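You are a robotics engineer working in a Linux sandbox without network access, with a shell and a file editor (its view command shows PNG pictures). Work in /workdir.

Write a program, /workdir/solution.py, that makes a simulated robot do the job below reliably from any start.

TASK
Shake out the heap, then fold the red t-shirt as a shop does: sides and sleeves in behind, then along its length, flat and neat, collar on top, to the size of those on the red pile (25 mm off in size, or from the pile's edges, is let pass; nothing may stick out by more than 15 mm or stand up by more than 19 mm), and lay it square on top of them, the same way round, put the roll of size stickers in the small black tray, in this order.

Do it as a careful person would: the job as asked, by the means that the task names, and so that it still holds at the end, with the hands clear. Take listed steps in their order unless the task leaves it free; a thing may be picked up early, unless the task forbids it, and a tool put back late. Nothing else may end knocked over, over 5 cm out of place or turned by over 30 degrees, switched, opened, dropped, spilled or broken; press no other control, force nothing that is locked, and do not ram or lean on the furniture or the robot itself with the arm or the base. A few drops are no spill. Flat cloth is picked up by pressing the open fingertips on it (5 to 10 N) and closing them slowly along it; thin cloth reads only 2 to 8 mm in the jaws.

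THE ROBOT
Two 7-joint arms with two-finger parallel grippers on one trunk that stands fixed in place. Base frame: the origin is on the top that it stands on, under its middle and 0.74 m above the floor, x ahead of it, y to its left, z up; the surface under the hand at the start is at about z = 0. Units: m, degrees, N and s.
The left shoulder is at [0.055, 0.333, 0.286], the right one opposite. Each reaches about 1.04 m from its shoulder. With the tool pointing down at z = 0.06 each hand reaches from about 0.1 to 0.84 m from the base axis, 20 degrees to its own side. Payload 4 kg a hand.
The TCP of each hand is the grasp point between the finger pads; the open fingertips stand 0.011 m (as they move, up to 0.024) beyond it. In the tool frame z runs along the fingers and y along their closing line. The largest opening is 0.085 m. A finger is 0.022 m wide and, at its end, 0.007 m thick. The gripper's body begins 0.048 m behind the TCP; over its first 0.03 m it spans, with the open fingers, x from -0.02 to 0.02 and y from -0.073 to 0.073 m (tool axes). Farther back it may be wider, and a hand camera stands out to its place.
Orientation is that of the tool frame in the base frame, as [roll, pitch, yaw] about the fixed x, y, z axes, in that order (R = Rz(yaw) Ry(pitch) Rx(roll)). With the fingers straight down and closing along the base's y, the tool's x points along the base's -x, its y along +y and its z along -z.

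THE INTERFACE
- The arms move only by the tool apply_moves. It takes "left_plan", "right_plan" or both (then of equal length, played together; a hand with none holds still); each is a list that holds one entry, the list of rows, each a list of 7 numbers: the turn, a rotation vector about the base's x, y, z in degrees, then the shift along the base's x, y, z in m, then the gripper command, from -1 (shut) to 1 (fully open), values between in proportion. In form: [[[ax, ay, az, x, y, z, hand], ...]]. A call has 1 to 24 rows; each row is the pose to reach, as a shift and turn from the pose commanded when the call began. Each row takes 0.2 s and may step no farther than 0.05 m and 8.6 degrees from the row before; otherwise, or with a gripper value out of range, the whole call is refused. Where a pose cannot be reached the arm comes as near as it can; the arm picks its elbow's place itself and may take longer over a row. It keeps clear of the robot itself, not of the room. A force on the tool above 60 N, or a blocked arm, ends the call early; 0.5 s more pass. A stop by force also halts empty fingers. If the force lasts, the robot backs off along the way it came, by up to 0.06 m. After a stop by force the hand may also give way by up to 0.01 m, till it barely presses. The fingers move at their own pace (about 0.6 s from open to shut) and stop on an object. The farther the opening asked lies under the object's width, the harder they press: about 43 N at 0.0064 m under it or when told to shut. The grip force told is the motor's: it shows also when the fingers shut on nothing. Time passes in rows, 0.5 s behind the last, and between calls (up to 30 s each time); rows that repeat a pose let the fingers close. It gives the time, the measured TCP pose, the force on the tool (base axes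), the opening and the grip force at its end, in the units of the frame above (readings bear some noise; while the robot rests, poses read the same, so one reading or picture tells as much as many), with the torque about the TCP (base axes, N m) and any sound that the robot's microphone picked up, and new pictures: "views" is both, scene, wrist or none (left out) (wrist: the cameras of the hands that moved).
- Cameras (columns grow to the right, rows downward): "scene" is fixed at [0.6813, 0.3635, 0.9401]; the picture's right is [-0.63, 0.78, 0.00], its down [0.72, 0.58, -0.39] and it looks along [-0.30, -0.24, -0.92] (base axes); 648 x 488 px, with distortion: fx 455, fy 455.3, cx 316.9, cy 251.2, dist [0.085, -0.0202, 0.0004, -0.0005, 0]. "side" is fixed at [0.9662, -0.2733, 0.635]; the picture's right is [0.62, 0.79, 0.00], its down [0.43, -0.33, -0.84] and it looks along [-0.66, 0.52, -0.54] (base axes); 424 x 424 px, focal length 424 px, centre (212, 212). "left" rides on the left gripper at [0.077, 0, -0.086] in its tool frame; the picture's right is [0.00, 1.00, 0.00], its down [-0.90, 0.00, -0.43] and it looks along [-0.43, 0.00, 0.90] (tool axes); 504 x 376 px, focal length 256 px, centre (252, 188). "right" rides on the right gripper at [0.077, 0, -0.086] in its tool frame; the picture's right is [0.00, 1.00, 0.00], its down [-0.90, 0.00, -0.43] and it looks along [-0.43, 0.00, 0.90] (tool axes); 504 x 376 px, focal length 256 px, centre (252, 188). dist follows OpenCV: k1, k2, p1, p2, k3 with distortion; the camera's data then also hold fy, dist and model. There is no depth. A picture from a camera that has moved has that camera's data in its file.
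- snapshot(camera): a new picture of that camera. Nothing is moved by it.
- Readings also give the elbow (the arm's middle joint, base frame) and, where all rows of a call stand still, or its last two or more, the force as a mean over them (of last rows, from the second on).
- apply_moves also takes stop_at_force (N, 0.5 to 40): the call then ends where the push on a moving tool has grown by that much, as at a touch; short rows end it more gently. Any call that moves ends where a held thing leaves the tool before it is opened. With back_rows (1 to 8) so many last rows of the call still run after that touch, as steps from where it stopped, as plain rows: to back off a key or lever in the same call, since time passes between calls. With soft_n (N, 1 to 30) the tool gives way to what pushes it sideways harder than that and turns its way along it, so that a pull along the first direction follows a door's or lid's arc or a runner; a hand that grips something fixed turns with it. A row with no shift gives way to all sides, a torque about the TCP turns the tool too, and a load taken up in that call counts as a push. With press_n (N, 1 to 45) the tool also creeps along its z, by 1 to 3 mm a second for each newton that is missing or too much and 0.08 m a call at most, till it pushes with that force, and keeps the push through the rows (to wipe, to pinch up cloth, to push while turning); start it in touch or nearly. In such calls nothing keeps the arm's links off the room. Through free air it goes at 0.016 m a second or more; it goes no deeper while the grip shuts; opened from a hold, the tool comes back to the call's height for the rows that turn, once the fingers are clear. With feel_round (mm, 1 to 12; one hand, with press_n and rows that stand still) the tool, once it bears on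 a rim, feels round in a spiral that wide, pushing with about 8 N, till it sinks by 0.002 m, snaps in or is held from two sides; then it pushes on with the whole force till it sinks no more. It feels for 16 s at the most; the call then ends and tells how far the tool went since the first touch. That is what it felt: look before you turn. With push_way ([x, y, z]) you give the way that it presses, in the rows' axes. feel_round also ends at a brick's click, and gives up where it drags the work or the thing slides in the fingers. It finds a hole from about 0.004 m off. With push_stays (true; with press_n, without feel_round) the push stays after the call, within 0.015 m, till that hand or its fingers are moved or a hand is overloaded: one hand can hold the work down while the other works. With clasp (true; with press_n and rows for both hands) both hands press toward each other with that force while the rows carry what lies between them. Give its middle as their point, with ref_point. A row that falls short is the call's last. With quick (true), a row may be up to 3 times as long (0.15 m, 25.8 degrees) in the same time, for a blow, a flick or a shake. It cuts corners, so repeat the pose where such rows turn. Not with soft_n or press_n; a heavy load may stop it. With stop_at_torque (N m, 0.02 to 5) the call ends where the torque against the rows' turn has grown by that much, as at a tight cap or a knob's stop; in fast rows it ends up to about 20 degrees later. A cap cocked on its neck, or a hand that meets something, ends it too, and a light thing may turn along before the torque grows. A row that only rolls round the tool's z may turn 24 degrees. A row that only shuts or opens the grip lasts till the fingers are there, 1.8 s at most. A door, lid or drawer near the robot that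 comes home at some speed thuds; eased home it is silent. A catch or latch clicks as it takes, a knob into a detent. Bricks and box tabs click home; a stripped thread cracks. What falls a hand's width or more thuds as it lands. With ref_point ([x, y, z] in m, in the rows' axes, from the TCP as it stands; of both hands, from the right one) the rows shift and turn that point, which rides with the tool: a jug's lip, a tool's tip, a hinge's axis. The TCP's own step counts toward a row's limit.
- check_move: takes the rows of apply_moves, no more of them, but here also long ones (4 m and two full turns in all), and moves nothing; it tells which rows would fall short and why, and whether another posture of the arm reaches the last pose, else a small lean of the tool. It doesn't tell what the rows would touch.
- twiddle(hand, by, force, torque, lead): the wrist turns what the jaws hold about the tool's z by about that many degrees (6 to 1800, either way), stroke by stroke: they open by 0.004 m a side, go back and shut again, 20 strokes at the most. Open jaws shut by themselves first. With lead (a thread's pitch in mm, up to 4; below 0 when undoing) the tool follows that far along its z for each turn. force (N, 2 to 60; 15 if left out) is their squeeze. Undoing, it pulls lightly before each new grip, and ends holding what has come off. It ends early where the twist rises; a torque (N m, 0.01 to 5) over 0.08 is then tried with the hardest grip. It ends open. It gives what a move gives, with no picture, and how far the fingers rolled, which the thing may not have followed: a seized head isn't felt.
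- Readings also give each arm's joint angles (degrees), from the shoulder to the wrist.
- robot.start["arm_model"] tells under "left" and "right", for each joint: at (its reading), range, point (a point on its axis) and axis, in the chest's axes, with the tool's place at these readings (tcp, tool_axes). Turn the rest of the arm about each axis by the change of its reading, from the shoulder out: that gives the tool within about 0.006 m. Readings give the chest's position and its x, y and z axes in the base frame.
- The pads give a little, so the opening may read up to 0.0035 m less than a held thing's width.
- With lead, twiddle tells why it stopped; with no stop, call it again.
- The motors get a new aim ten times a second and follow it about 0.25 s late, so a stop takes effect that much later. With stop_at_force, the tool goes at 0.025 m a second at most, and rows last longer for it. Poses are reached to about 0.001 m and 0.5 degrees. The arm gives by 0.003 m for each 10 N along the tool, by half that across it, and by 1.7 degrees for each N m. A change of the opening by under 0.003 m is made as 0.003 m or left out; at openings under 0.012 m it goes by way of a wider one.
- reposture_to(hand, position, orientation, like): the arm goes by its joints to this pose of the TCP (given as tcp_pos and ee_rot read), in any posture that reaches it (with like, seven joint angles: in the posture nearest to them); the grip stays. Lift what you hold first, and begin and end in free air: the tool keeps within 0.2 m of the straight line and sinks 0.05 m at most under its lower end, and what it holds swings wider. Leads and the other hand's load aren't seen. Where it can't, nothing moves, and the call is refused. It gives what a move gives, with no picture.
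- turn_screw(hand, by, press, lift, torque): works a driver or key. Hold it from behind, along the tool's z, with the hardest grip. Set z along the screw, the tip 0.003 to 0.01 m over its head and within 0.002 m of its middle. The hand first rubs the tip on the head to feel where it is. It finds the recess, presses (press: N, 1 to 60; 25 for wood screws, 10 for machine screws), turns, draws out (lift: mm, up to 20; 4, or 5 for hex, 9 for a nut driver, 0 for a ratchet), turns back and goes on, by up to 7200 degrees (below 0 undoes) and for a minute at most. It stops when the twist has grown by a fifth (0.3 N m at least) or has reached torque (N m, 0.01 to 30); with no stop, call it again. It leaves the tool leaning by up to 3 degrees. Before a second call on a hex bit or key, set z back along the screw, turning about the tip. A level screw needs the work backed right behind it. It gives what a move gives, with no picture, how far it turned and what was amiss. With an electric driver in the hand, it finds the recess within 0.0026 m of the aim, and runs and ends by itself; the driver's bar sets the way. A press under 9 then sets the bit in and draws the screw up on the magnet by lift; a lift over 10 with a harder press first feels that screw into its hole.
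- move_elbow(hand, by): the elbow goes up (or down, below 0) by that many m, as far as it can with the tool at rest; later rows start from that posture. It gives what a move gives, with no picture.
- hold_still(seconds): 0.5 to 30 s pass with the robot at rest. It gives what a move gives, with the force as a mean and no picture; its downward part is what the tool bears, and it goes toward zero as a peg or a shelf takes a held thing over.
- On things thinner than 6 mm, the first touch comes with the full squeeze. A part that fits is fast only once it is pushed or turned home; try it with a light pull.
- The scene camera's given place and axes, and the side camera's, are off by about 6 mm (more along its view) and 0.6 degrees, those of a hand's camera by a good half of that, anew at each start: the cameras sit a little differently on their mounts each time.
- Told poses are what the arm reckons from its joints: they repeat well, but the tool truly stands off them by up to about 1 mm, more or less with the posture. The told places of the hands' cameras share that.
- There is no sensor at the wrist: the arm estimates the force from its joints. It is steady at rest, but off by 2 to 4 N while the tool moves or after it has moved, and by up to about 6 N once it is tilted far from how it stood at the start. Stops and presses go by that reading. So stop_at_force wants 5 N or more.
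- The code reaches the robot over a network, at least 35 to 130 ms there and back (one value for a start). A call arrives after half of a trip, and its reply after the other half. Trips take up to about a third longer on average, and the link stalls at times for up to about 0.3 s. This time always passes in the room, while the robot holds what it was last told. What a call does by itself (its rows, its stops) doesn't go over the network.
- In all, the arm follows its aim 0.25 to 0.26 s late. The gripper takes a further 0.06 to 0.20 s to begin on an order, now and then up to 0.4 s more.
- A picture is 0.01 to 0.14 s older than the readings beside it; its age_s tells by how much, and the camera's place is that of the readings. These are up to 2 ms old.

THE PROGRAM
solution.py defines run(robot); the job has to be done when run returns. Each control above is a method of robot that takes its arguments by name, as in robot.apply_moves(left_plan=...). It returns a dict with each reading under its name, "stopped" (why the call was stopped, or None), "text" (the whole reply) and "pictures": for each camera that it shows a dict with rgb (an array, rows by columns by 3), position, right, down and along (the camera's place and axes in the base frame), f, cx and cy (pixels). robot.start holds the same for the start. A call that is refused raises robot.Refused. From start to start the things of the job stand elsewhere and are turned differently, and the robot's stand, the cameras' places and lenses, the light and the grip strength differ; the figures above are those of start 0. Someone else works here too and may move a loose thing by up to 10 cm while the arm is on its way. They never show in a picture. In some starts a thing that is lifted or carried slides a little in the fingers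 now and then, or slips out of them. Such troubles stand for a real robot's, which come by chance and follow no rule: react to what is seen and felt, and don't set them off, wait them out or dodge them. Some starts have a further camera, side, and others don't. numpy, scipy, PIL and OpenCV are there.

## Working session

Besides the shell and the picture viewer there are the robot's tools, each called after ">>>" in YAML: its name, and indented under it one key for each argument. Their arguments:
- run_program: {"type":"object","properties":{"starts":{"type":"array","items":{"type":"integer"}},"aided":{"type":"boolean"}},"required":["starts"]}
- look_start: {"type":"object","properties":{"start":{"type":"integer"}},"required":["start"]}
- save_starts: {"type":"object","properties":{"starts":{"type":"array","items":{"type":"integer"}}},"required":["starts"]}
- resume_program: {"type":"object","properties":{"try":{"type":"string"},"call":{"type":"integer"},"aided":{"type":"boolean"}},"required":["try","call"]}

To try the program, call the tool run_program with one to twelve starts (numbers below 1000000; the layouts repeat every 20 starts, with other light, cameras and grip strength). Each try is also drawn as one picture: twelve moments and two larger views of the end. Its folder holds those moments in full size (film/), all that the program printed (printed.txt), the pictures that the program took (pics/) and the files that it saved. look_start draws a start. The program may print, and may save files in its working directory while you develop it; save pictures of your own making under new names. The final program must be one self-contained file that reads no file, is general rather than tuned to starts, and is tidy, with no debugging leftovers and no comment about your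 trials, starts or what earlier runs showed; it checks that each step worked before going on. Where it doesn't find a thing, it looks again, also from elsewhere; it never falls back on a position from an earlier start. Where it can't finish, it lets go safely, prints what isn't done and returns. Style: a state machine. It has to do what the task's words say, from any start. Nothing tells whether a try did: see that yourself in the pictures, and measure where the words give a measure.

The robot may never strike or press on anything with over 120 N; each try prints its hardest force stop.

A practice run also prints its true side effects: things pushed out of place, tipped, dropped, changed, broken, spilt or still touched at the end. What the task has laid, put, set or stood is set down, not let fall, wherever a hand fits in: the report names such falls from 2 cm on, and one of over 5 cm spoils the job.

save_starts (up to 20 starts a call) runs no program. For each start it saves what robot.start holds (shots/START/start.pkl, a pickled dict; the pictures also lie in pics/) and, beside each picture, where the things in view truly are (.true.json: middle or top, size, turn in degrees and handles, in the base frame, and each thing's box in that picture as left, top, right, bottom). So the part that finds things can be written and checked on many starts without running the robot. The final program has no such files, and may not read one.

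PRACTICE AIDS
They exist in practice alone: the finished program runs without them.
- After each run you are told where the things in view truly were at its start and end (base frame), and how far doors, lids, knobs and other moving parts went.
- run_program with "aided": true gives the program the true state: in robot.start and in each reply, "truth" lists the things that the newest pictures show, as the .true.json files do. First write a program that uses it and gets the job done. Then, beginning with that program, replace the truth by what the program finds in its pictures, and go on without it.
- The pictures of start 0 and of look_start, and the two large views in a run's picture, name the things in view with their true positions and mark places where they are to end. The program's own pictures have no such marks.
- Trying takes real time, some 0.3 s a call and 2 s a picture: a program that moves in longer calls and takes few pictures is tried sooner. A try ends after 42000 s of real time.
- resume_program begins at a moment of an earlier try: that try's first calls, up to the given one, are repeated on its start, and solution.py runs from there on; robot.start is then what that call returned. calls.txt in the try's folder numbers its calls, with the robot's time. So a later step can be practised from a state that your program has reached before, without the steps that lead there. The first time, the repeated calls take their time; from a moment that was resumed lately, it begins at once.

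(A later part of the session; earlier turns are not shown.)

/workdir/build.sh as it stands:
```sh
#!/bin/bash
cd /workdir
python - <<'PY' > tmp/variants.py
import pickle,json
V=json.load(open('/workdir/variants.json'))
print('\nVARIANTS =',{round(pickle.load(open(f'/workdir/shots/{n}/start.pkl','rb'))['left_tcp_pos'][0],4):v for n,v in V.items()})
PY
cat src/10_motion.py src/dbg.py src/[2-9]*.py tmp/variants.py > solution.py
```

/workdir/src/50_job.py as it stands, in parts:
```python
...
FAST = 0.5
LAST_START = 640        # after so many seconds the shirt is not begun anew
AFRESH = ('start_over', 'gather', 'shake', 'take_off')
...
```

View /workdir/tmp/a.png

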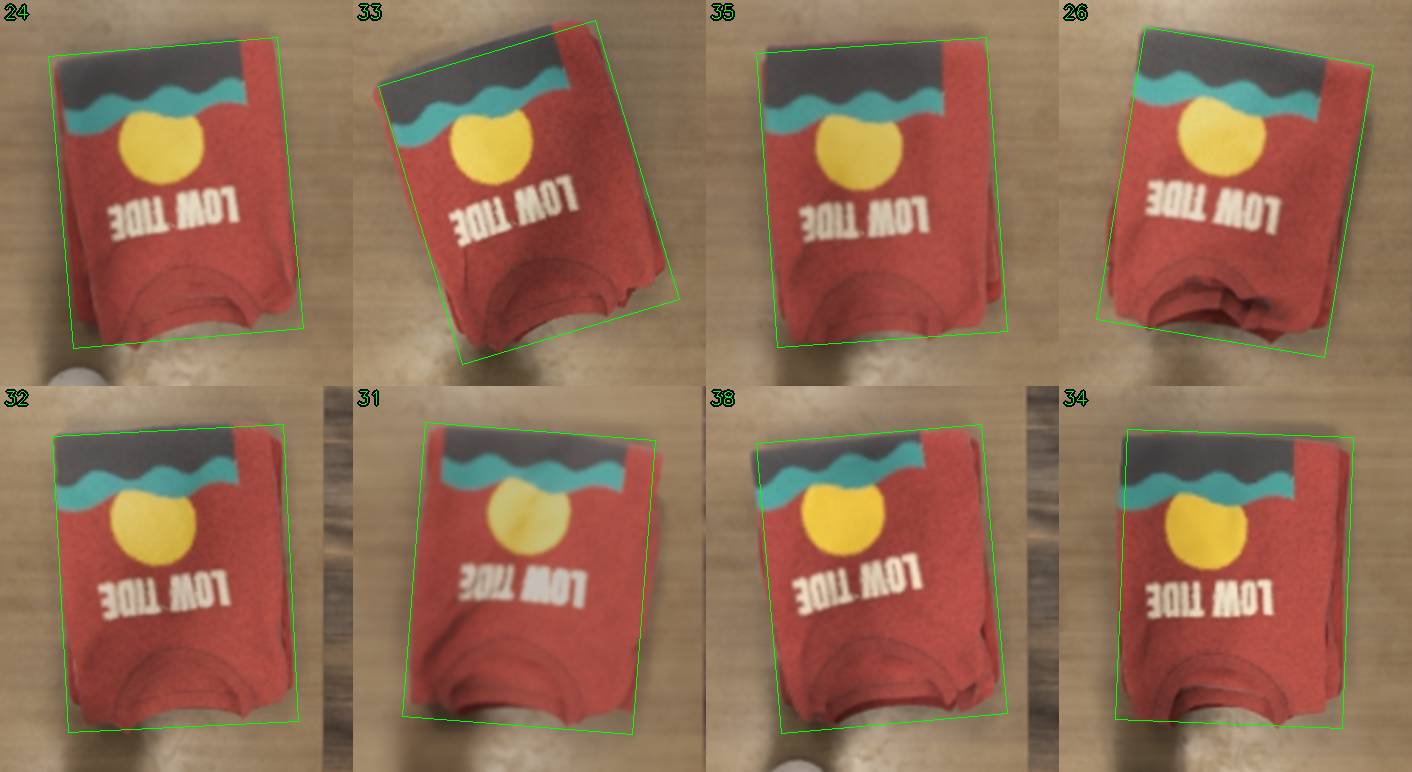

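```bash
cd /workdir; echo '{}' > variants.json; sed -i "s/^DEFAULT = .*/DEFAULT = {'late': 280}/" src/90_run.py; sed -i 's/^LAST_START = 640 /LAST_START = 420 /' src/50_job.py; ./mk.sh; cd tmp; (V="{'late':999,'again':'right'}" python ../mock.py 3 5 > r1.txt 2>&1 &); cd b; V="{'late':999,'again':'left','other':1}" python ../../mock.py 14 9 > ../r2.txt 2>&1; sleep 5; cat ../r1.txt ../r2.txt | tr '\n' ' ' | sed 's/start /\nstart /g; s/np.float64//g' | cut -c1-520
```

```text
start 14  surey fings clell cleay gater shake sprad taker turer folar folar folth stack insct retay stoll chell leaveDone.  time 277 calls 116  
start 12  surey fings clell cleay gater shake sprad taker turer folar folar folth stack insct retay stoll chell leaveDone.  time 282 calls 117  
start 15  surey fings clell cleay gater shake sprad taker turer folar folar folth stack insct retay stoll chell leaveDone.  time 267 calls 111  
start 3  surey fings clell cleay gater shake sprad taker turer folar folar folth stack insct retay stoll chell leaveDone.  time 265 calls 110  
start 5  surey fings clell cleay gater shake sprad taker turer folar folar folth stack(np.float64(0.019), 16, 35) insct retay stoll chell leaveDone.  time 256 calls 107  
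start 9  surey fings clell cleay gater shake sprad taker turer folar folar folth stack insct retay stoll chell leaveDone.  time 266 calls 110  
start 4  surey fings clell cleay gater shake sprad taker turer folar folar folth stack insct retay stoll chell leaveDone.  time 280 calls 117  
start 0  surey fings clell cleay gater shake sprad taker turer folar folar folth stack insct retay stoll chell leaveDone.  time 266 calls 110  

start 3  surey fings clell cleay gater shake sprad taker turerSetback in turn_over: test.  staer shake sprad taker turer folar folar folth stack insct retay stoll chell leaveDone.  time 321 calls 133 {'roll': array([0.506, 0.342]), 'tray': array([0.506, 0.343])} 
start 5  surey fings clell cleay gater shake sprad taker turerSetback in turn_over: test.  staer shake sprad taker turer folar folar folth stack insct retay stoll chell leaveDone.  time 315 calls 131 {'roll': array([0.529, 0.548]), 'tray': array([0.529, 0.548])} 
start 14  surey fings clell cleay gater shake sprad takerSetback in take_shoulder: the shirt was lifted by its other sleeve.  gaterSetback in gather: no corner of the shirt is in reach.  gater shake sprad taker turerSetback in turn_over: test.  staer shake sprad taker turer folar folar folth stack insct retay stoll chell leaveDone.  time 396 calls 165 {'roll': array([0.427, 0.261]), 'tray': array([0.427, 0.261])} 
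start 9  surey fings clell cleay gater shake sprad takerSetback in take_shoulder: the shirt was lifted by its other sleeve.  gater shake sprad taker turerSetback in turn_over: test.  staer shake sprad taker turer folar folar folth stack insct retay stoll chell leaveDone.  time 380 calls 156 {'roll': array([0.479, 0.463]), 'tray': array([0.479, 0.463])} 
```

```bash
cd /workdir; ./build.sh; python -m py_compile solution.py && tail -5 solution.py; grep -n "truth" solution.py; cp -r src tmp/src_015
```

```text
VARIANT = {}
DEFAULT = {'late': 280}

VARIANTS = {}
214:    for t in L.get('truth', []) or []:
```

>>> run_program:
  starts: [40,41,42,45,47,48,49,50,54,56,57,59]

```text
start 40: the program ran to its end; ended at 322 s after 114 calls; force stops 0; side effects: none; picture: runs/015_start40/film.png
truly, at the start (base frame, m): red t-shirt middle [0.494, -0.005, 0.041], its own corners (two of the hem, then the upper outer ends) [[0.399, -0.018, 0.009], [0.502, 0.017, 0.001], [0.408, -0.112, 0.008], [0.419, 0.059, 0.001]], the middle of its top edge [0.6, -0.039, 0.004], 12% lying open; roll of size stickers middle [0.647, 0.333, 0.014], turned 79.0 degrees; band tray top [0.481, 0.351, 0.004], turned 115.0 degrees; small black tray middle [0.481, 0.351, 0.013], turned 115.0 degrees; pink face towel middle [0.41, 0.616, 0.033], its own corners [[0.42, 0.584, 0.007], [0.365, 0.708, 0.027], [0.468, 0.6, 0.007], [0.384, 0.518, 0.043]], 18% lying open; folded red t-shirt middle [0.481, -0.397, 0.029], turned 92.0 degrees; towel basket middle [0.395, 0.62, 0.05], turned 90.0 degrees; folded red t-shirt middle [0.476, -0.402, 0.009], turned 89.0 degrees
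truly, at the end (base frame, m): red t-shirt middle [0.5, -0.389, 0.052], its own corners (two of the hem, then the upper outer ends) [[0.346, -0.453, 0.041], [0.376, -0.352, 0.052], [0.519, -0.391, 0.05], [0.487, -0.361, 0.06]], the middle of its top edge [0.319, -0.384, 0.041], 28% lying open; roll of size stickers middle [0.481, 0.355, 0.018], turned 79.0 degrees; band tray top [0.481, 0.353, 0.004], turned 115.0 degrees; small black tray middle [0.481, 0.353, 0.013], turned 115.0 degrees; pink face towel middle [0.41, 0.616, 0.033], its own corners [[0.42, 0.584, 0.007], [0.365, 0.708, 0.027], [0.468, 0.6, 0.007], [0.384, 0.518, 0.043]], 18% lying open; towel basket middle [0.395, 0.62, 0.05], turned 90.0 degrees; folded red t-shirt middle [0.481, -0.397, 0.029], turned 92.0 degrees; folded red t-shirt middle [0.476, -0.402, 0.009], turned 89.0 degrees
Done.

start 41: the program ran to its end; ended at 315 s after 110 calls; force stops 0; side effects: none; picture: runs/015_start41/film.png
truly, at the start (base frame, m): red t-shirt middle [0.506, 0.065, 0.041], its own corners (two of the hem, then the upper outer ends) [[0.601, 0.078, 0.009], [0.498, 0.043, 0.001], [0.592, 0.172, 0.008], [0.581, 0.001, 0.001]], the middle of its top edge [0.4, 0.099, 0.004], 12% lying open; roll of size stickers middle [0.672, 0.435, 0.014], turned 79.0 degrees; band tray top [0.526, 0.441, 0.004], turned 85.0 degrees; small black tray middle [0.526, 0.441, 0.013], turned 85.0 degrees; pink face towel middle [0.41, 0.716, 0.033], its own corners [[0.42, 0.684, 0.007], [0.365, 0.808, 0.027], [0.468, 0.7, 0.007], [0.384, 0.618, 0.043]], 18% lying open; towel basket middle [0.395, 0.72, 0.05], turned 90.0 degrees; folded red t-shirt middle [0.533, -0.312, 0.029], turned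 88.0 degrees; folded red t-shirt middle [0.528, -0.312, 0.009], turned 86.0 degrees
truly, at the end (base frame, m): red t-shirt middle [0.552, -0.308, 0.052], its own corners (two of the hem, then the upper outer ends) [[0.392, -0.385, 0.041], [0.429, -0.283, 0.054], [0.572, -0.277, 0.06], [0.529, -0.263, 0.061]], the middle of its top edge [0.391, -0.291, 0.041], 27% lying open; roll of size stickers middle [0.529, 0.442, 0.018], turned 78.0 degrees; band tray top [0.53, 0.441, 0.004], turned 85.0 degrees; small black tray middle [0.53, 0.441, 0.013], turned 85.0 degrees; pink face towel middle [0.41, 0.716, 0.033], its own corners [[0.42, 0.684, 0.007], [0.365, 0.808, 0.027], [0.468, 0.7, 0.007], [0.384, 0.618, 0.043]], 18% lying open; towel basket middle [0.395, 0.72, 0.05], turned 90.0 degrees; folded red t-shirt middle [0.533, -0.312, 0.029], turned 88.0 degrees; folded red t-shirt middle [0.528, -0.312, 0.009], turned 86.0 degrees
Done.

start 42: the program ran to its end; ended at 327 s after 106 calls; force stops 0; side effects: none; picture: runs/015_start42/film.png
truly, at the start (base frame, m): red t-shirt middle [0.506, 0.065, 0.041], its own corners (two of the hem, then the upper outer ends) [[0.601, 0.078, 0.009], [0.498, 0.043, 0.001], [0.592, 0.172, 0.008], [0.581, 0.001, 0.001]], the middle of its top edge [0.4, 0.099, 0.004], 12% lying open; roll of size stickers middle [0.67, 0.409, 0.014], turned 83.0 degrees; band tray top [0.535, 0.445, 0.004], turned -150.0 degrees; small black tray middle [0.535, 0.445, 0.013], turned -150.0 degrees; pink face towel middle [0.41, 0.716, 0.033], its own corners [[0.42, 0.684, 0.007], [0.365, 0.808, 0.027], [0.468, 0.7, 0.007], [0.384, 0.618, 0.043]], 18% lying open; towel basket middle [0.395, 0.72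, 0.05], turned 90.0 degrees; folded red t-shirt middle [0.518, -0.276, 0.029], turned 72.0 degrees; folded red t-shirt middle [0.515, -0.288, 0.009], turned 69.0 degrees
truly, at the end (base frame, m): red t-shirt middle [0.354, 0.151, 0.007], its own corners (two of the hem, then the upper outer ends) [[0.511, 0.236, 0.006], [0.249, 0.545, 0.015], [0.637, 0.295, 0.001], [0.236, -0.224, 0.005]], the middle of its top edge [0.511, -0.058, 0.003], 59% lying open; roll of size stickers middle [0.723, 0.64, 0.014], turned 83.0 degrees; band tray top [0.602, 0.697, 0.004], turned -151.0 degrees; folded red t-shirt middle [0.518, -0.276, 0.029], turned 72.0 degrees; folded red t-shirt middle [0.515, -0.288, 0.009], turned 69.0 degrees
Setback in spread: the cloth has slipped from the fingers.
Setback in fold_near: the shirt does not lie on its front.
Setback in take_shoulder: the shirt does not lie spread between a cuff and its hem.
Setback in take_shoulder: the shirt was lifted by its other sleeve.
Not done: the shirt does not lie folded on the pile; the roll of stickers is not in the tray; the tray is not back in its place.

start 45: the program ran to its end; ended at 317 s after 111 calls; force stops 0; side effects: none; picture: runs/015_start45/film.png
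truly, at the start (base frame, m): red t-shirt middle [0.494, 0.195, 0.041], its own corners (two of the hem, then the upper outer ends) [[0.399, 0.182, 0.009], [0.502, 0.217, 0.001], [0.408, 0.088, 0.008], [0.419, 0.259, 0.001]], the middle of its top edge [0.6, 0.161, 0.004], 12% lying open; roll of size stickers middle [0.69, 0.504, 0.014], turned 123.0 degrees; band tray top [0.528, 0.548, 0.004], turned 90.0 degrees; small black tray middle [0.528, 0.548, 0.013], turned 90.0 degrees
truly, at the end (base frame, m): red t-shirt middle [0.53, -0.207, 0.053], its own corners (two of the hem, then the upper outer ends) [[0.38, -0.28, 0.042], [0.409, -0.175, 0.046], [0.539, -0.22, 0.044], [0.516, -0.169, 0.052]], the middle of its top edge [0.348, -0.209, 0.041], 27% lying open; roll of size stickers middle [0.529, 0.546, 0.018], turned 123.0 degrees; band tray top [0.53, 0.546, 0.004], turned 90.0 degrees; small black tray middle [0.53, 0.546, 0.013], turned 90.0 degrees; pink face towel middle [0.41, 0.816, 0.033], its own corners [[0.42, 0.784, 0.007], [0.365, 0.908, 0.027], [0.468, 0.8, 0.007], [0.384, 0.718, 0.043]], 18% lying open; towel basket middle [0.395, 0.82, 0.05], turned 90.0 degrees; folded red t-shirt middle [0.515, -0.214, 0.029], turned 92.0 degrees; folded red t-shirt middle [0.51, -0.219, 0.009], turned 89.0 degrees
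Done.

start 47: the program ran to its end; ended at 331 s after 123 calls; force stops 0; side effects: none; picture: runs/015_start47/film.png
truly, at the start (base frame, m): red t-shirt middle [0.494, 0.095, 0.041], its own corners (two of the hem, then the upper outer ends) [[0.399, 0.082, 0.009], [0.502, 0.117, 0.001], [0.408, -0.012, 0.008], [0.419, 0.159, 0.001]], the middle of its top edge [0.6, 0.061, 0.004], 12% lying open; roll of size stickers middle [0.665, 0.439, 0.014], turned 81.0 degrees; band tray top [0.548, 0.428, 0.004], turned -12.0 degrees; small black tray middle [0.548, 0.428, 0.013], turned -12.0 degrees; pink face towel middle [0.41, 0.716, 0.033], its own corners [[0.42, 0.684, 0.007], [0.365, 0.808, 0.027], [0.468, 0.7, 0.007], [0.384, 0.618, 0.043]], 18% lying open; towel basket middle [0.395, 0.72, 0.05], turned 90.0 degrees; folded red t-shirt middle [0.508, -0.28, 0.029], turned 82.0 degrees
truly, at the end (base frame, m): red t-shirt middle [0.528, -0.286, 0.052], its own corners (two of the hem, then the upper outer ends) [[0.37, -0.344, 0.045], [0.416, -0.232, 0.057], [0.548, -0.263, 0.057], [0.518, -0.25, 0.064]], the middle of its top edge [0.339, -0.253, 0.041], 29% lying open; roll of size stickers middle [0.551, 0.427, 0.018], turned 72.0 degrees; band tray top [0.552, 0.428, 0.004], turned -11.0 degrees; small black tray middle [0.552, 0.428, 0.013], turned -11.0 degrees; pink face towel middle [0.41, 0.716, 0.033], its own corners [[0.42, 0.684, 0.007], [0.365, 0.808, 0.027], [0.468, 0.7, 0.007], [0.384, 0.618, 0.043]], 18% lying open; towel basket middle [0.395, 0.72, 0.05], turned 90.0 degrees; folded red t-shirt middle [0.51, -0.286, 0.029], turned 85.0 degrees; folded red t-shirt middle [0.504, -0.28, 0.009], turned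 80.0 degrees
Setback in clear_roll: the roll was not carried.
Setback in stow_roll: the roll was not carried.
Done.

start 48: the program ran to its end; ended at 356 s after 125 calls; force stops 0; side effects: none; picture: runs/015_start48/film.png
truly, at the start (base frame, m): red t-shirt middle [0.494, -0.005, 0.041], its own corners (two of the hem, then the upper outer ends) [[0.399, -0.018, 0.009], [0.502, 0.017, 0.001], [0.408, -0.112, 0.008], [0.419, 0.059, 0.001]], the middle of its top edge [0.6, -0.039, 0.004], 12% lying open; roll of size stickers middle [0.695, 0.315, 0.014], turned 81.0 degrees; band tray top [0.489, 0.347, 0.004], turned 81.0 degrees; small black tray middle [0.489, 0.347, 0.013], turned 81.0 degrees; pink face towel middle [0.41, 0.616, 0.033], its own corners [[0.42, 0.584, 0.007], [0.365, 0.708, 0.027], [0.468, 0.6, 0.007], [0.384, 0.518, 0.043]], 18% lying open; towel basket middle [0.395, 0.62, 0.05], turned 90.0 degrees
truly, at the end (base frame, m): red t-shirt middle [0.48, 0.158, 0.039], its own corners (two of the hem, then the upper outer ends) [[0.473, -0.028, 0.026], [0.55, 0.107, 0.042], [0.476, 0.152, 0.001], [0.456, 0.157, 0.026]], the middle of its top edge [0.587, 0.107, 0.011], 15% lying open; roll of size stickers middle [0.717, 0.543, 0.014], turned 81.0 degrees; band tray top [0.596, 0.6, 0.004], turned 82.0 degrees; folded red t-shirt middle [0.46, -0.406, 0.009], turned 79.0 degrees; folded red t-shirt middle [0.517, -0.518, 0.029], turned 109.0 degrees
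Setback in stack: the pile is not seen.
Setback in stack: the pile is not seen.
Setback in stack: the pile is not seen.
Setback in take_shoulder: the shirt does not lie spread between a cuff and its hem.
Not done: the shirt does not lie folded on the pile; the roll of stickers is not in the tray; the tray is not back in its place.

start 49: the program ran to its end; ended at 321 s after 113 calls; force stops 0; side effects: none; picture: runs/015_start49/film.png
truly, at the start (base frame, m): red t-shirt middle [0.494, 0.095, 0.041], its own corners (two of the hem, then the upper outer ends) [[0.399, 0.082, 0.009], [0.502, 0.117, 0.001], [0.408, -0.012, 0.008], [0.419, 0.159, 0.001]], the middle of its top edge [0.6, 0.061, 0.004], 12% lying open; roll of size stickers middle [0.69, 0.423, 0.014], turned 84.0 degrees; band tray top [0.479, 0.463, 0.004], turned 94.0 degrees; towel basket middle [0.395, 0.72, 0.05], turned 90.0 degrees; pink face towel middle [0.41, 0.716, 0.033], its own corners [[0.42, 0.684, 0.007], [0.365, 0.808, 0.027], [0.468, 0.7, 0.007], [0.384, 0.618, 0.043]], 18% lying open; folded red t-shirt middle [0.531, -0.3, 0.029], turned 105.0 degrees
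truly, at the end (base frame, m): red t-shirt middle [0.553, -0.282, 0.054], its own corners (two of the hem, then the upper outer ends) [[0.436, -0.415, 0.041], [0.437, -0.275, 0.058], [0.554, -0.266, 0.044], [0.571, -0.266, 0.065]], the middle of its top edge [0.384, -0.332, 0.041], 28% lying open; roll of size stickers middle [0.478, 0.472, 0.018], turned 84.0 degrees; band tray top [0.479, 0.468, 0.004], turned 94.0 degrees; small black tray middle [0.479, 0.468, 0.013], turned 94.0 degrees; pink face towel middle [0.41, 0.716, 0.033], its own corners [[0.42, 0.684, 0.007], [0.365, 0.808, 0.027], [0.468, 0.7, 0.007], [0.384, 0.618, 0.043]], 18% lying open; towel basket middle [0.395, 0.72, 0.05], turned 90.0 degrees; folded red t-shirt middle [0.531, -0.3, 0.029], turned 105.0 degrees; folded red t-shirt middle [0.53, -0.307, 0.009], turned 103.0 degrees
Done.

start 50: the program ran to its end; ended at 336 s after 120 calls; force stops 0; side effects: none; picture: runs/015_start50/film.png
truly, at the start (base frame, m): red t-shirt middle [0.506, -0.035, 0.041], its own corners (two of the hem, then the upper outer ends) [[0.601, -0.022, 0.009], [0.498, -0.057, 0.001], [0.592, 0.072, 0.008], [0.581, -0.099, 0.001]], the middle of its top edge [0.4, -0.001, 0.004], 12% lying open; roll of size stickers middle [0.652, 0.304, 0.014], turned 72.0 degrees; band tray top [0.526, 0.353, 0.004], turned 76.0 degrees; small black tray middle [0.526, 0.353, 0.013], turned 76.0 degrees; pink face towel middle [0.41, 0.616, 0.033], its own corners [[0.42, 0.584, 0.007], [0.365, 0.708, 0.027], [0.468, 0.6, 0.007], [0.384, 0.518, 0.043]], 18% lying open; towel basket middle [0.395, 0.62, 0.05], turned 90.0 degrees
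truly, at the end (base frame, m): red t-shirt middle [0.476, -0.411, 0.053], its own corners (two of the hem, then the upper outer ends) [[0.282, -0.456, 0.043], [0.372, -0.366, 0.051], [0.462, -0.451, 0.044], [0.524, -0.417, 0.051]], the middle of its top edge [0.294, -0.387, 0.041], 27% lying open; roll of size stickers middle [0.53, 0.352, 0.018], turned 83.0 degrees; band tray top [0.529, 0.353, 0.004], turned 77.0 degrees; small black tray middle [0.529, 0.353, 0.013], turned 77.0 degrees; pink face towel middle [0.41, 0.616, 0.033], its own corners [[0.42, 0.584, 0.007], [0.365, 0.708, 0.027], [0.468, 0.6, 0.007], [0.384, 0.518, 0.043]], 18% lying open; towel basket middle [0.395, 0.62, 0.05], turned 90.0 degrees; folded red t-shirt middle [0.448, -0.406, 0.029], turned 83.0 degrees; folded red t-shirt middle [0.444, -0.406, 0.009], turned 80.0 degrees
Setback in clear_roll: the roll was not carried.
Done.

start 54: the program ran to its end; ended at 343 s after 129 calls; force stops 0; side effects: none; picture: runs/015_start54/film.png
truly, at the start (base frame, m): red t-shirt middle [0.406, -0.135, 0.041], its own corners (two of the hem, then the upper outer ends) [[0.501, -0.122, 0.009], [0.398, -0.157, 0.001], [0.492, -0.028, 0.008], [0.481, -0.199, 0.001]], the middle of its top edge [0.3, -0.101, 0.004], 12% lying open; roll of size stickers middle [0.555, 0.221, 0.014], turned 111.0 degrees; band tray top [0.426, 0.261, 0.004], turned 77.0 degrees; small black tray middle [0.426, 0.261, 0.013], turned 77.0 degrees; pink face towel middle [0.31, 0.516, 0.033], its own corners [[0.32, 0.484, 0.007], [0.265, 0.608, 0.027], [0.368, 0.5, 0.007], [0.284, 0.418, 0.043]], 18% lying open; towel basket middle [0.295, 0.52, 0.05], turned 90.0 degrees;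 folded red t-shirt middle [0.366, -0.446, 0.029], turned 88.0 degrees; folded red t-shirt middle [0.36, -0.448, 0.009], turned 86.0 degrees
truly, at the end (base frame, m): red t-shirt middle [0.392, -0.456, 0.053], its own corners (two of the hem, then the upper outer ends) [[0.216, -0.512, 0.043], [0.267, -0.459, 0.056], [0.336, -0.522, 0.048], [0.415, -0.42, 0.066]], the middle of its top edge [0.209, -0.448, 0.041], 26% lying open; roll of size stickers middle [0.43, 0.265, 0.018], turned 112.0 degrees; band tray top [0.428, 0.263, 0.004], turned 76.0 degrees; small black tray middle [0.428, 0.263, 0.013], turned 76.0 degrees; pink face towel middle [0.31, 0.517, 0.033], its own corners [[0.32, 0.485, 0.007], [0.266, 0.609, 0.027], [0.368, 0.501, 0.007], [0.284, 0.419, 0.043]], 17% lying open; towel basket middle [0.295, 0.521, 0.05], turned 90.0 degrees; folded red t-shirt middle [0.366, -0.446, 0.029], turned 88.0 degrees; folded red t-shirt middle [0.36, -0.448, 0.009], turned 86.0 degrees
Done.

start 56: the program ran to its end; ended at 341 s after 122 calls; force stops 0; side effects: none; picture: runs/015_start56/film.png
truly, at the start (base frame, m): red t-shirt middle [0.494, -0.005, 0.041], its own corners (two of the hem, then the upper outer ends) [[0.399, -0.018, 0.009], [0.502, 0.017, 0.001], [0.408, -0.112, 0.008], [0.419, 0.059, 0.001]], the middle of its top edge [0.6, -0.039, 0.004], 12% lying open; roll of size stickers middle [0.656, 0.321, 0.014], turned 84.0 degrees; band tray top [0.496, 0.363, 0.004], turned 87.0 degrees; small black tray middle [0.496, 0.363, 0.013], turned 87.0 degrees; pink face towel middle [0.41, 0.616, 0.033], its own corners [[0.42, 0.584, 0.007], [0.365, 0.708, 0.027], [0.468, 0.6, 0.007], [0.384, 0.518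, 0.043]], 18% lying open; towel basket middle [0.395, 0.62, 0.05], turned 90.0 degrees
truly, at the end (base frame, m): red t-shirt middle [0.529, -0.368, 0.055], its own corners (two of the hem, then the upper outer ends) [[0.366, -0.433, 0.041], [0.397, -0.378, 0.053], [0.512, -0.468, 0.044], [0.582, -0.384, 0.07]], the middle of its top edge [0.346, -0.382, 0.041], 26% lying open; roll of size stickers middle [0.501, 0.368, 0.018], turned 85.0 degrees; band tray top [0.5, 0.366, 0.004], turned 87.0 degrees; small black tray middle [0.5, 0.366, 0.013], turned 87.0 degrees; pink face towel middle [0.41, 0.616, 0.033], its own corners [[0.42, 0.584, 0.007], [0.365, 0.708, 0.027], [0.468, 0.6, 0.007], [0.384, 0.518, 0.043]], 18% lying open; towel basket middle [0.395, 0.62, 0.05], turned 90.0 degrees; folded red t-shirt middle [0.501, -0.391, 0.029], turned 92.0 degrees; folded red t-shirt middle [0.497, -0.397, 0.009], turned 90.0 degrees
Done.

start 57: the program ran to its end; ended at 335 s after 114 calls; force stops 0; side effects: none; picture: runs/015_start57/film.png
truly, at the start (base frame, m): red t-shirt middle [0.494, 0.095, 0.041], its own corners (two of the hem, then the upper outer ends) [[0.399, 0.082, 0.009], [0.502, 0.117, 0.001], [0.408, -0.012, 0.008], [0.419, 0.159, 0.001]], the middle of its top edge [0.6, 0.061, 0.004], 12% lying open; roll of size stickers middle [0.687, 0.43, 0.014], turned 80.0 degrees; band tray top [0.509, 0.447, 0.004], turned 112.0 degrees; small black tray middle [0.509, 0.447, 0.013], turned 112.0 degrees; pink face towel middle [0.41, 0.716, 0.033], its own corners [[0.42, 0.684, 0.007], [0.365, 0.808, 0.027], [0.468, 0.7, 0.007], [0.384, 0.618, 0.043]], 18% lying open; towel basket middle [0.395, 0.72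, 0.05], turned 90.0 degrees; folded red t-shirt middle [0.545, -0.275, 0.029], turned 86.0 degrees
truly, at the end (base frame, m): red t-shirt middle [0.576, -0.264, 0.053], its own corners (two of the hem, then the upper outer ends) [[0.459, -0.281, 0.048], [0.468, -0.203, 0.051], [0.559, -0.319, 0.049], [0.569, -0.223, 0.052]], the middle of its top edge [0.394, -0.244, 0.041], 28% lying open; roll of size stickers middle [0.513, 0.449, 0.018], turned 80.0 degrees; band tray top [0.513, 0.449, 0.004], turned 112.0 degrees; small black tray middle [0.513, 0.449, 0.013], turned 112.0 degrees; pink face towel middle [0.41, 0.716, 0.033], its own corners [[0.42, 0.684, 0.007], [0.365, 0.808, 0.027], [0.468, 0.7, 0.007], [0.384, 0.618, 0.043]], 18% lying open; towel basket middle [0.395, 0.72, 0.05], turned 90.0 degrees; folded red t-shirt middle [0.545, -0.275, 0.029], turned 86.0 degrees; folded red t-shirt middle [0.54, -0.274, 0.009], turned 84.0 degrees
Done.

start 59: the program ran to its end; ended at 368 s after 129 calls; force stops 0; side effects: none; picture: runs/015_start59/film.png
truly, at the start (base frame, m): red t-shirt middle [0.494, 0.095, 0.041], its own corners (two of the hem, then the upper outer ends) [[0.399, 0.082, 0.009], [0.502, 0.117, 0.001], [0.408, -0.012, 0.008], [0.419, 0.159, 0.001]], the middle of its top edge [0.6, 0.061, 0.004], 12% lying open; roll of size stickers middle [0.651, 0.421, 0.014], turned 77.0 degrees; band tray top [0.507, 0.457, 0.004], turned 86.0 degrees; small black tray middle [0.507, 0.457, 0.013], turned 86.0 degrees; pink face towel middle [0.41, 0.716, 0.033], its own corners [[0.42, 0.684, 0.007], [0.365, 0.808, 0.027], [0.468, 0.7, 0.007], [0.384, 0.618, 0.043]], 18% lying open; towel basket middle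 [0.395, 0.72, 0.05], turned 90.0 degrees; folded red t-shirt middle [0.515, -0.285, 0.029], turned 74.0 degrees; folded red t-shirt middle [0.512, -0.295, 0.009], turned 71.0 degrees
truly, at the end (base frame, m): red t-shirt middle [0.567, -0.256, 0.057], its own corners (two of the hem, then the upper outer ends) [[0.358, -0.285, 0.041], [0.422, -0.212, 0.048], [0.539, -0.287, 0.044], [0.517, -0.199, 0.071]], the middle of its top edge [0.545, -0.251, 0.079], 23% lying open; roll of size stickers middle [0.511, 0.453, 0.018], turned 88.0 degrees; band tray top [0.508, 0.455, 0.004], turned 86.0 degrees; small black tray middle [0.508, 0.455, 0.013], turned 86.0 degrees; pink face towel middle [0.41, 0.716, 0.033], its own corners [[0.42, 0.684, 0.007], [0.365, 0.808, 0.027], [0.468, 0.7, 0.007], [0.384, 0.618, 0.043]], 18% lying open; towel basket middle [0.395, 0.72, 0.05], turned 90.0 degrees; folded red t-shirt middle [0.515, -0.285, 0.029], turned 74.0 degrees; folded red t-shirt middle [0.512, -0.295, 0.009], turned 71.0 degrees
Setback in clear_roll: the roll was not carried.
Setback in inspect: the shirt does not lie square on the pile.
Not done: the shirt does not lie folded on the pile.
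```

```bash
cd /workdir; for s in 40 41 42 45 47 48 49 50 54 56 57 59; do echo "== $s"; grep -h "^strip\|^packet\|^result\|^pile again\|^found" runs/015_start$s/log.txt | sed -E 's/ top \[.*//; s/np.float64//g; s/array//g; s/([0-9]\.[0-9]{3})[0-9]+/\1/g' | cut -c1-170; done
```

```text
== 40
found [0.479, 0.349] [0.482, -0.401] 1.592 0.35 0.275 [0.51, 0.502] 0.775
strip [0.363, 0.131] 91.028 0.685 0.261
pile again (([0.000, 0.000 ]), -0.118, (0.351), (0.276))
packet [0.368, 0.055] -89.952 0.348 0.271 sun [0.058, 0.014] -87.811 stray 0.004 ink 0.022
result (([-0.002,  0.007]), 1.902, (0.346), (0.291)) stray 0.02 ink 0.02
== 41
found [0.526, 0.438] [0.538, -0.311] -2.368 0.348 0.273 [0.518, 0.6] 0.78
strip [0.374, 0.22] 90.166 0.677 0.26
pile again (([0.000, 0.000]), 0.224, (0.349), (0.272))
packet [0.375, 0.038] -87.754 0.348 0.269 sun [0.062, 0.018] -85.107 stray 0.01 ink 0.021
result (([0.000, 0.003]), 0.249, (0.342), (0.278)) stray 0.006 ink 0.02
== 42
found [0.532, 0.443] [0.522, -0.276] -18.568 0.349 0.274 [0.515, 0.6] 0.772
== 45
found [0.528, 0.547] [0.513, -0.217] 1.924 0.348 0.272 [0.515, 0.7] 0.778
strip [0.361, 0.31] 90.239 0.678 0.252
pile again (([ 0.000, -0.000]), 0.161, (0.348), (0.273))
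packet [0.373, 0.112] -87.86 0.345 0.259 sun [0.06, 0.016] -83.226 stray 0.009 ink 0.019
result (([-0.005,  0.004]), 1.923, (0.345), (0.273)) stray 0.011 ink 0.02
== 47
found [0.55, 0.432] [0.511, -0.286] -7.634 0.351 0.273 [0.52, 0.6] 0.782
strip [0.375, 0.25] 90.827 0.676 0.255
pile again (([ 0.003, -0.004]), 1.838, (0.351), (0.275))
packet [0.363, 0.069] -85.527 0.35 0.26 sun [0.06, 0.018] -82.304 stray 0.011 ink 0.02
result (([-0.003, -0.006 ]), -0.081, (0.359), (0.277)) stray 0.012 ink 0.02
== 48
found [0.484, 0.351] [0.461, -0.394] -9.927 0.351 0.275 [0.508, 0.505] 0.77
strip [0.349, 0.148] 90.778 0.675 0.254
pile again None
pile again None
pile again None
== 49
found [0.475, 0.461] [0.535, -0.296] 14.816 0.351 0.275 [0.508, 0.6] 0.772
strip [0.349, 0.219] 90.852 0.659 0.253
pile again (([0.000, 0.000]), -0.467, (0.351), (0.274))
packet [0.338, 0.084] -89.698 0.346 0.272 sun [0.06, 0.016] -82.336 stray 0.003 ink 0.02
result (([0.004, 0.005]), 1.815, (0.348), (0.288)) stray 0.022 ink 0.02
== 50
found [0.526, 0.357] [0.455, -0.411] -7.967 0.347 0.272 [0.515, 0.505] 0.78
strip [0.35, 0.149] 91.162 0.674 0.255
pile again (([0.000, 0.001]), 0.119, (0.347), (0.273))
packet [0.38, 0.049] -85.956 0.348 0.262 sun [0.064, 0.022] -80.296 stray 0.003 ink 0.021
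result (([0.001, 0.000]), 0.411, (0.338), (0.274)) stray 0.008 ink 0.018
== 54
found [0.423, 0.26] [0.372, -0.451] -2.288 0.349 0.274 [0.415, 0.405] 0.68
strip [0.33, 0.048] 91.996 0.683 0.25
pile again (([2.212e-05, 1.152e-04]), 0.078, (0.348), (0.274))
packet [0.361, 0.059] -87.459 0.356 0.267 sun [0.076, 0.025] -79.788 stray 0.005 ink 0.021
result (([ 0.001, -0.006]), 0.193, (0.348), (0.273)) stray 0.009 ink 0.019
== 56
found [0.495, 0.365] [0.502, -0.396] 1.881 0.347 0.272 [0.51, 0.505] 0.778
strip [0.35, 0.135] 87.853 0.669 0.242
pile again (([0.000, 0.000]), 0.274, (0.347), (0.271))
packet [0.37, 0.058] -85.258 0.337 0.263 sun [0.081, 0.012] -82.123 stray 0.005 ink 0.02
result (([0.000 , 0.007]), 0.660, (0.332), (0.274)) stray 0.012 ink 0.019
== 57
found [0.506, 0.451] [0.553, -0.269] -3.604 0.356 0.278 [0.512, 0.605] 0.775
strip [0.357, 0.259] 90.408 0.676 0.253
pile again (([-0.000, -0.000]), -0.074, (0.354), (0.276))
packet [0.345, 0.09] -87.697 0.354 0.257 sun [0.059, 0.004] -85.643 stray 0.003 ink 0.021
result (([0.001, 0.007]), 1.824, (0.358), (0.282)) stray 0.018 ink 0.021
== 59
found [0.509, 0.456] [0.515, -0.289] -16.678 0.346 0.271 [0.515, 0.605] 0.782
strip [0.377, 0.255] 89.845 0.688 0.257
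pile again (([0.000, 0.001]), -0.126, (0.346), (0.271))
packet [0.363, 0.079] -86.631 0.331 0.27 sun [0.046, 0.017] -86.598 stray 0.004 ink 0.013
result None stray 0.034 ink 0.004
```

```bash
cd /workdir; cat vis3.py; python vis3.py 015 stack 40 41 45 47 49 50 54 56 57 59
```

```text
"""stage pictures of runs >= 12"""
from vis import *
def L(run,s): return open(f'/workdir/runs/{run:03d}_start{s}/log.txt').read().split('\n')
def pile(run,s):
    v=[float(x) for x in re.findall(r'-?\d+\.\d+',[x for x in L(run,s) if x.startswith('found')][0])]
    return Box(v[2:4],along(v[4]),v[5],v[6])
def shot(run,s,tag,h,k=0):
    """the pair of pictures taken at the k-th log line with this tag"""
    ls=[l for l in L(run,s) if l.startswith(tag+' t=')]
    if not ls: return None
    tips={g:np.array(eval(re.search(r"\('%s', (\[.*?\])"%g[0],ls[k]).group(1))) for g in HANDS}
    for f in pics(run,s,'left'):
        if not os.path.exists(f.replace('left','right')): continue
        P={g:np.array(json.load(open(f.replace('left',g)[:-4]+'.json'))['position']) for g in HANDS}
        if all(abs(np.linalg.norm(P[g]-tips[g])-0.134)<0.004 for g in HANDS) and np.linalg.norm(P['left']-P['right'])<1.2 and int(os.path.basename(f)[:3])>40: return f
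def one(f,z,x,y,k,name,box=None):
    im=up(classes(View(load(f),0.085).plan(z))[0],x,y); im=cv2.resize(im,None,fx=k,fy=k,interpolation=cv2.INTER_CUBIC)
    if box: cv2.polylines(im,[np.round(np.array([[y[1]-c[1],x[1]-c[0]] for c in box.corners()])/CELL*k-k/2).astype(np.int32)],True,(0,255,0),1)
    return lab(im,name)
if __name__=='__main__':
    run,what=int(sys.argv[1]),sys.argv[2]; T=[]
    for s in (map(int,sys.argv[3:]) if len(sys.argv)>3 else runs(run)):
        if what in('strip','near') and (f:=shot(run,s,'sides in' if what=='strip' else 'near folded','left',0)):
            l,r=load(f)['position'],load(f.replace('left','right'))['position']; c=(l[1]+r[1])/2
            T.append(top(f,HANDS,0.004,(0.17,0.57) if what=='strip' else (0.17,0.8),(c-0.38,c+0.38),1.6 if what=='strip' else 1.2,str(s))); n=3 if what=='strip' else 4
        if what=='packet' and (f:=shot(run,s,'folded','left',0)):
            l=load(f)['position']; T.append(one(f,0.012,(l[0]-0.19,l[0]+0.19),(l[1]-0.22,l[1]+0.22),2.1,str(s))); n=4
        if what=='stack' and any(l.startswith('stacked') for l in L(run,s)) and (f:=pics(run,s,'right')[-1]):
            b=pile(run,s); p=b.middle; T.append(one(f,0.06,(p[0]-0.23,p[0]+0.23),(p[1]-0.21,p[1]+0.21),2.1,str(s),b)); n=4
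    grid(T,n)
```

View /workdir/tmp/a.png

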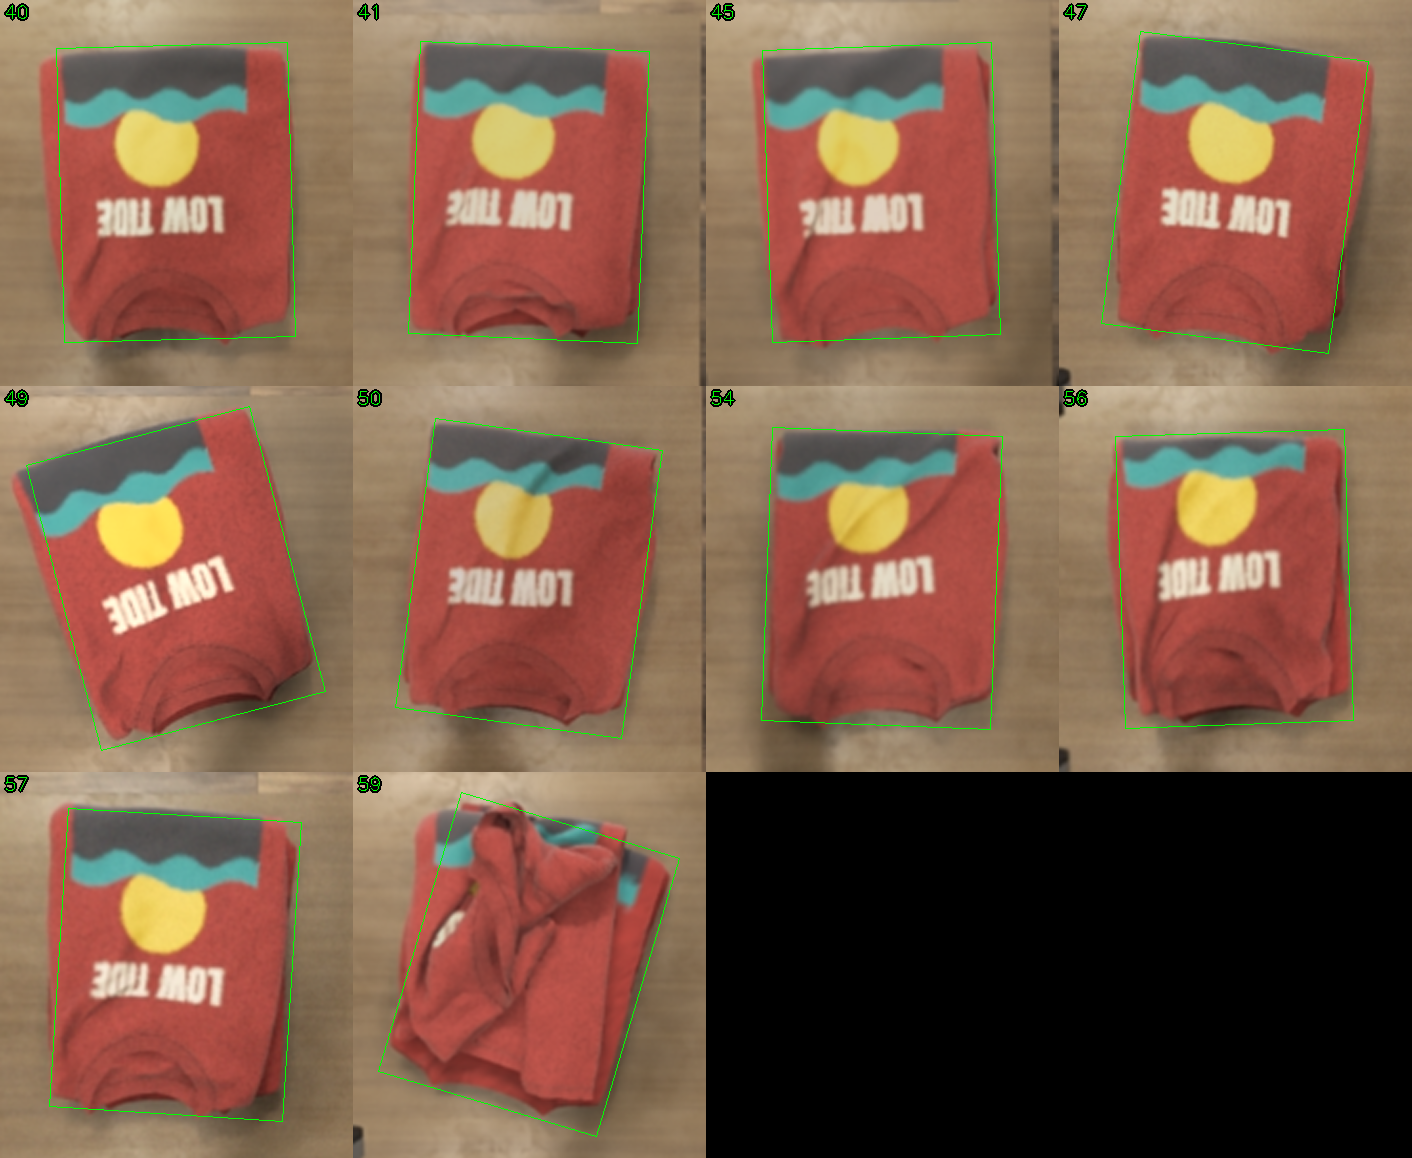

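```bash
cd /workdir; sed -n '/^== fold_length/,$p' runs/015_start48/log.txt | cut -c1-200 | head -40; ls runs/015_start48/pics/*right.png | tail -12 | xargs -n1 basename | tr '\n' ' '
```

```text
== fold_length
unwinding left [-81.8, 0.0, -67.6, 81.4, 0.1, 99.0, -75.7]
sides in t=216.6 real=7312 ('l', [0.351, 0.396, 0.42], [-1.4, 0.5, -0.4], 0.0848, -11) ('r', [0.358, -0.084, 0.42], [-1.3, -1.1, 1.9], 0.0852, 33) 
strip [0.349, 0.148] 90.778 0.675 0.254 top [0.334, 0.342, 0.331, 0.326, 0.32, 0.32, 0.325, 0.332, 0.317] near [0.126, 0.132, 0.129, 0.128, 0.125, 0.124, 0.123, 0.123, 0.125, 0.127, 0.128, 0.133, 0.14
room 0.017
edge grips ('left', [0.456, -0.173], 181, [-10.0, 3.0]) ('right', [0.246, -0.159], -179, [-2.0, 3.0]) 0.054
pinched t=224.3 real=7627 ('l', [0.454, -0.148, 0.004], [-1.0, 1.2, 10.7], 0.004, -34) ('r', [0.247, -0.132, 0.004], [1.5, -3.4, 7.7], 0.0068, -8) 
held at {'left': array([ 0.03987046, -0.10600203]), 'right': array([0.05935246, 0.10679485])} fold 0.386 drag 0.323 neck [0.351, -0.189] hem [0.339, 0.486]
dragged t=228.4 real=7976 ('l', [0.463, -0.498, 0.062], [-2.6, 1.5, 1.3], 0.0036, -34) ('r', [0.249, -0.485, 0.068], [0.8, 1.0, 1.7], 0.002, -3) 
hem corner [0.471, 0.161] [0.486, 0.133]
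turned over t=235.4 real=8510 ('l', [0.466, 0.195, 0.019], [-2.8, -1.1, 0.8], 0.0036, -31) ('r', [0.253, 0.176, 0.017], [-0.8, -1.2, 2.8], 0.002, -32) 
let go t=237.7 real=8639 ('l', [0.466, 0.214, 0.089], [-1.7, -0.1, 0.2], 0.0304, -38) ('r', [0.254, 0.195, 0.089], [0.5, -0.1, 2.1], 0.03, -34) 
== stack
unwinding left [12.9, 9.3, -56.0, 75.5, 19.1, 94.1, -66.0]
pile again None
TROUBLE the pile is not seen
== stack
pile again None
TROUBLE the pile is not seen
== stack
pile again None
TROUBLE the pile is not seen
== start_over
== shake
== gather
unwinding left [39.7, 16.6, 51.9, 70.7, -13.3, 98.5, -81.0]
lobes [[0.482, 0.223], [0.492, -0.112], [0.255, -0.117], [0.228, 0.175]]
tip [0.482, 0.223] [0.484, 0.213] [-0.663, -0.749] -122.861 [0.0, 0.0]
pinched t=284.8 real=9058 ('l', [0.361, 0.554, 0.38], [-0.2, 0.1, 1.5], 0.0848, -42) ('r', [0.474, 0.201, 0.005], [-0.4, -0.4, 7.1], 0.0044, -39) 
== shake
unwinding left [-43.2, 5.1, -72.6, 89.0, 10.7, 79.1, -30.2]
trailing t=300.0 real=9773 ('l', [0.416, 0.197, 0.376], [-0.2, -0.2, 0.7], 0.0848, -22) ('r', [0.4, -0.381, 0.331], [0.0, 0.1, 0.4], 0.0044, -46) 
tip [0.434, 0.059] [0.446, 0.057] [-0.33, -0.944] 83.346 [0.0, 0.0]
pinched t=309.3 real=10206 ('l', [0.44, 0.039, 0.003], [-0.6, 0.8, 7.3], 0.0036, -29) ('r', [0.4, -0.381, 0.331], [-0.4, 0.2, 1.3], 0.0044, -46) 
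== spread
stretched t=314.3 real=10383 ('l', [0.65, 0.393, 0.6], [1.0, -6.1, -0.5], 0.0036, -30) ('r', [0.65, -0.346, 0.6], [0.8, 5.0, 1.2], 0.0044, -40) 
laid t=320.9 real=10572 ('l', [0.25, 0.395, 0.04], [0.1, -1.8, 0.2], 0.0036, -17) ('r', [0.251, -0.338, 0.059], [-0.2, 1.1, 2.2], 0.004, -33) 
== take_shoulder
unwinding right [-89.5, -32.0, -92.1, 74.2, -30.8, 90.2, -10.5]
diagonal t=334.1 real=10945 ('l', [0.249, 0.396, 0.041], [-0.7, 0.3, 0.7], 0.0036, -17) ('r', [0.418, -0.038, 0.377], [-0.7, -0.5, 2.6], 0.0852, 2) 
058_right.png 061_right.png 083_right.png 086_right.png 099_right.png 108_right.png 113_right.png 116_right.png 119_right.png 125_right.png 129_right.png 150_right.png 
```

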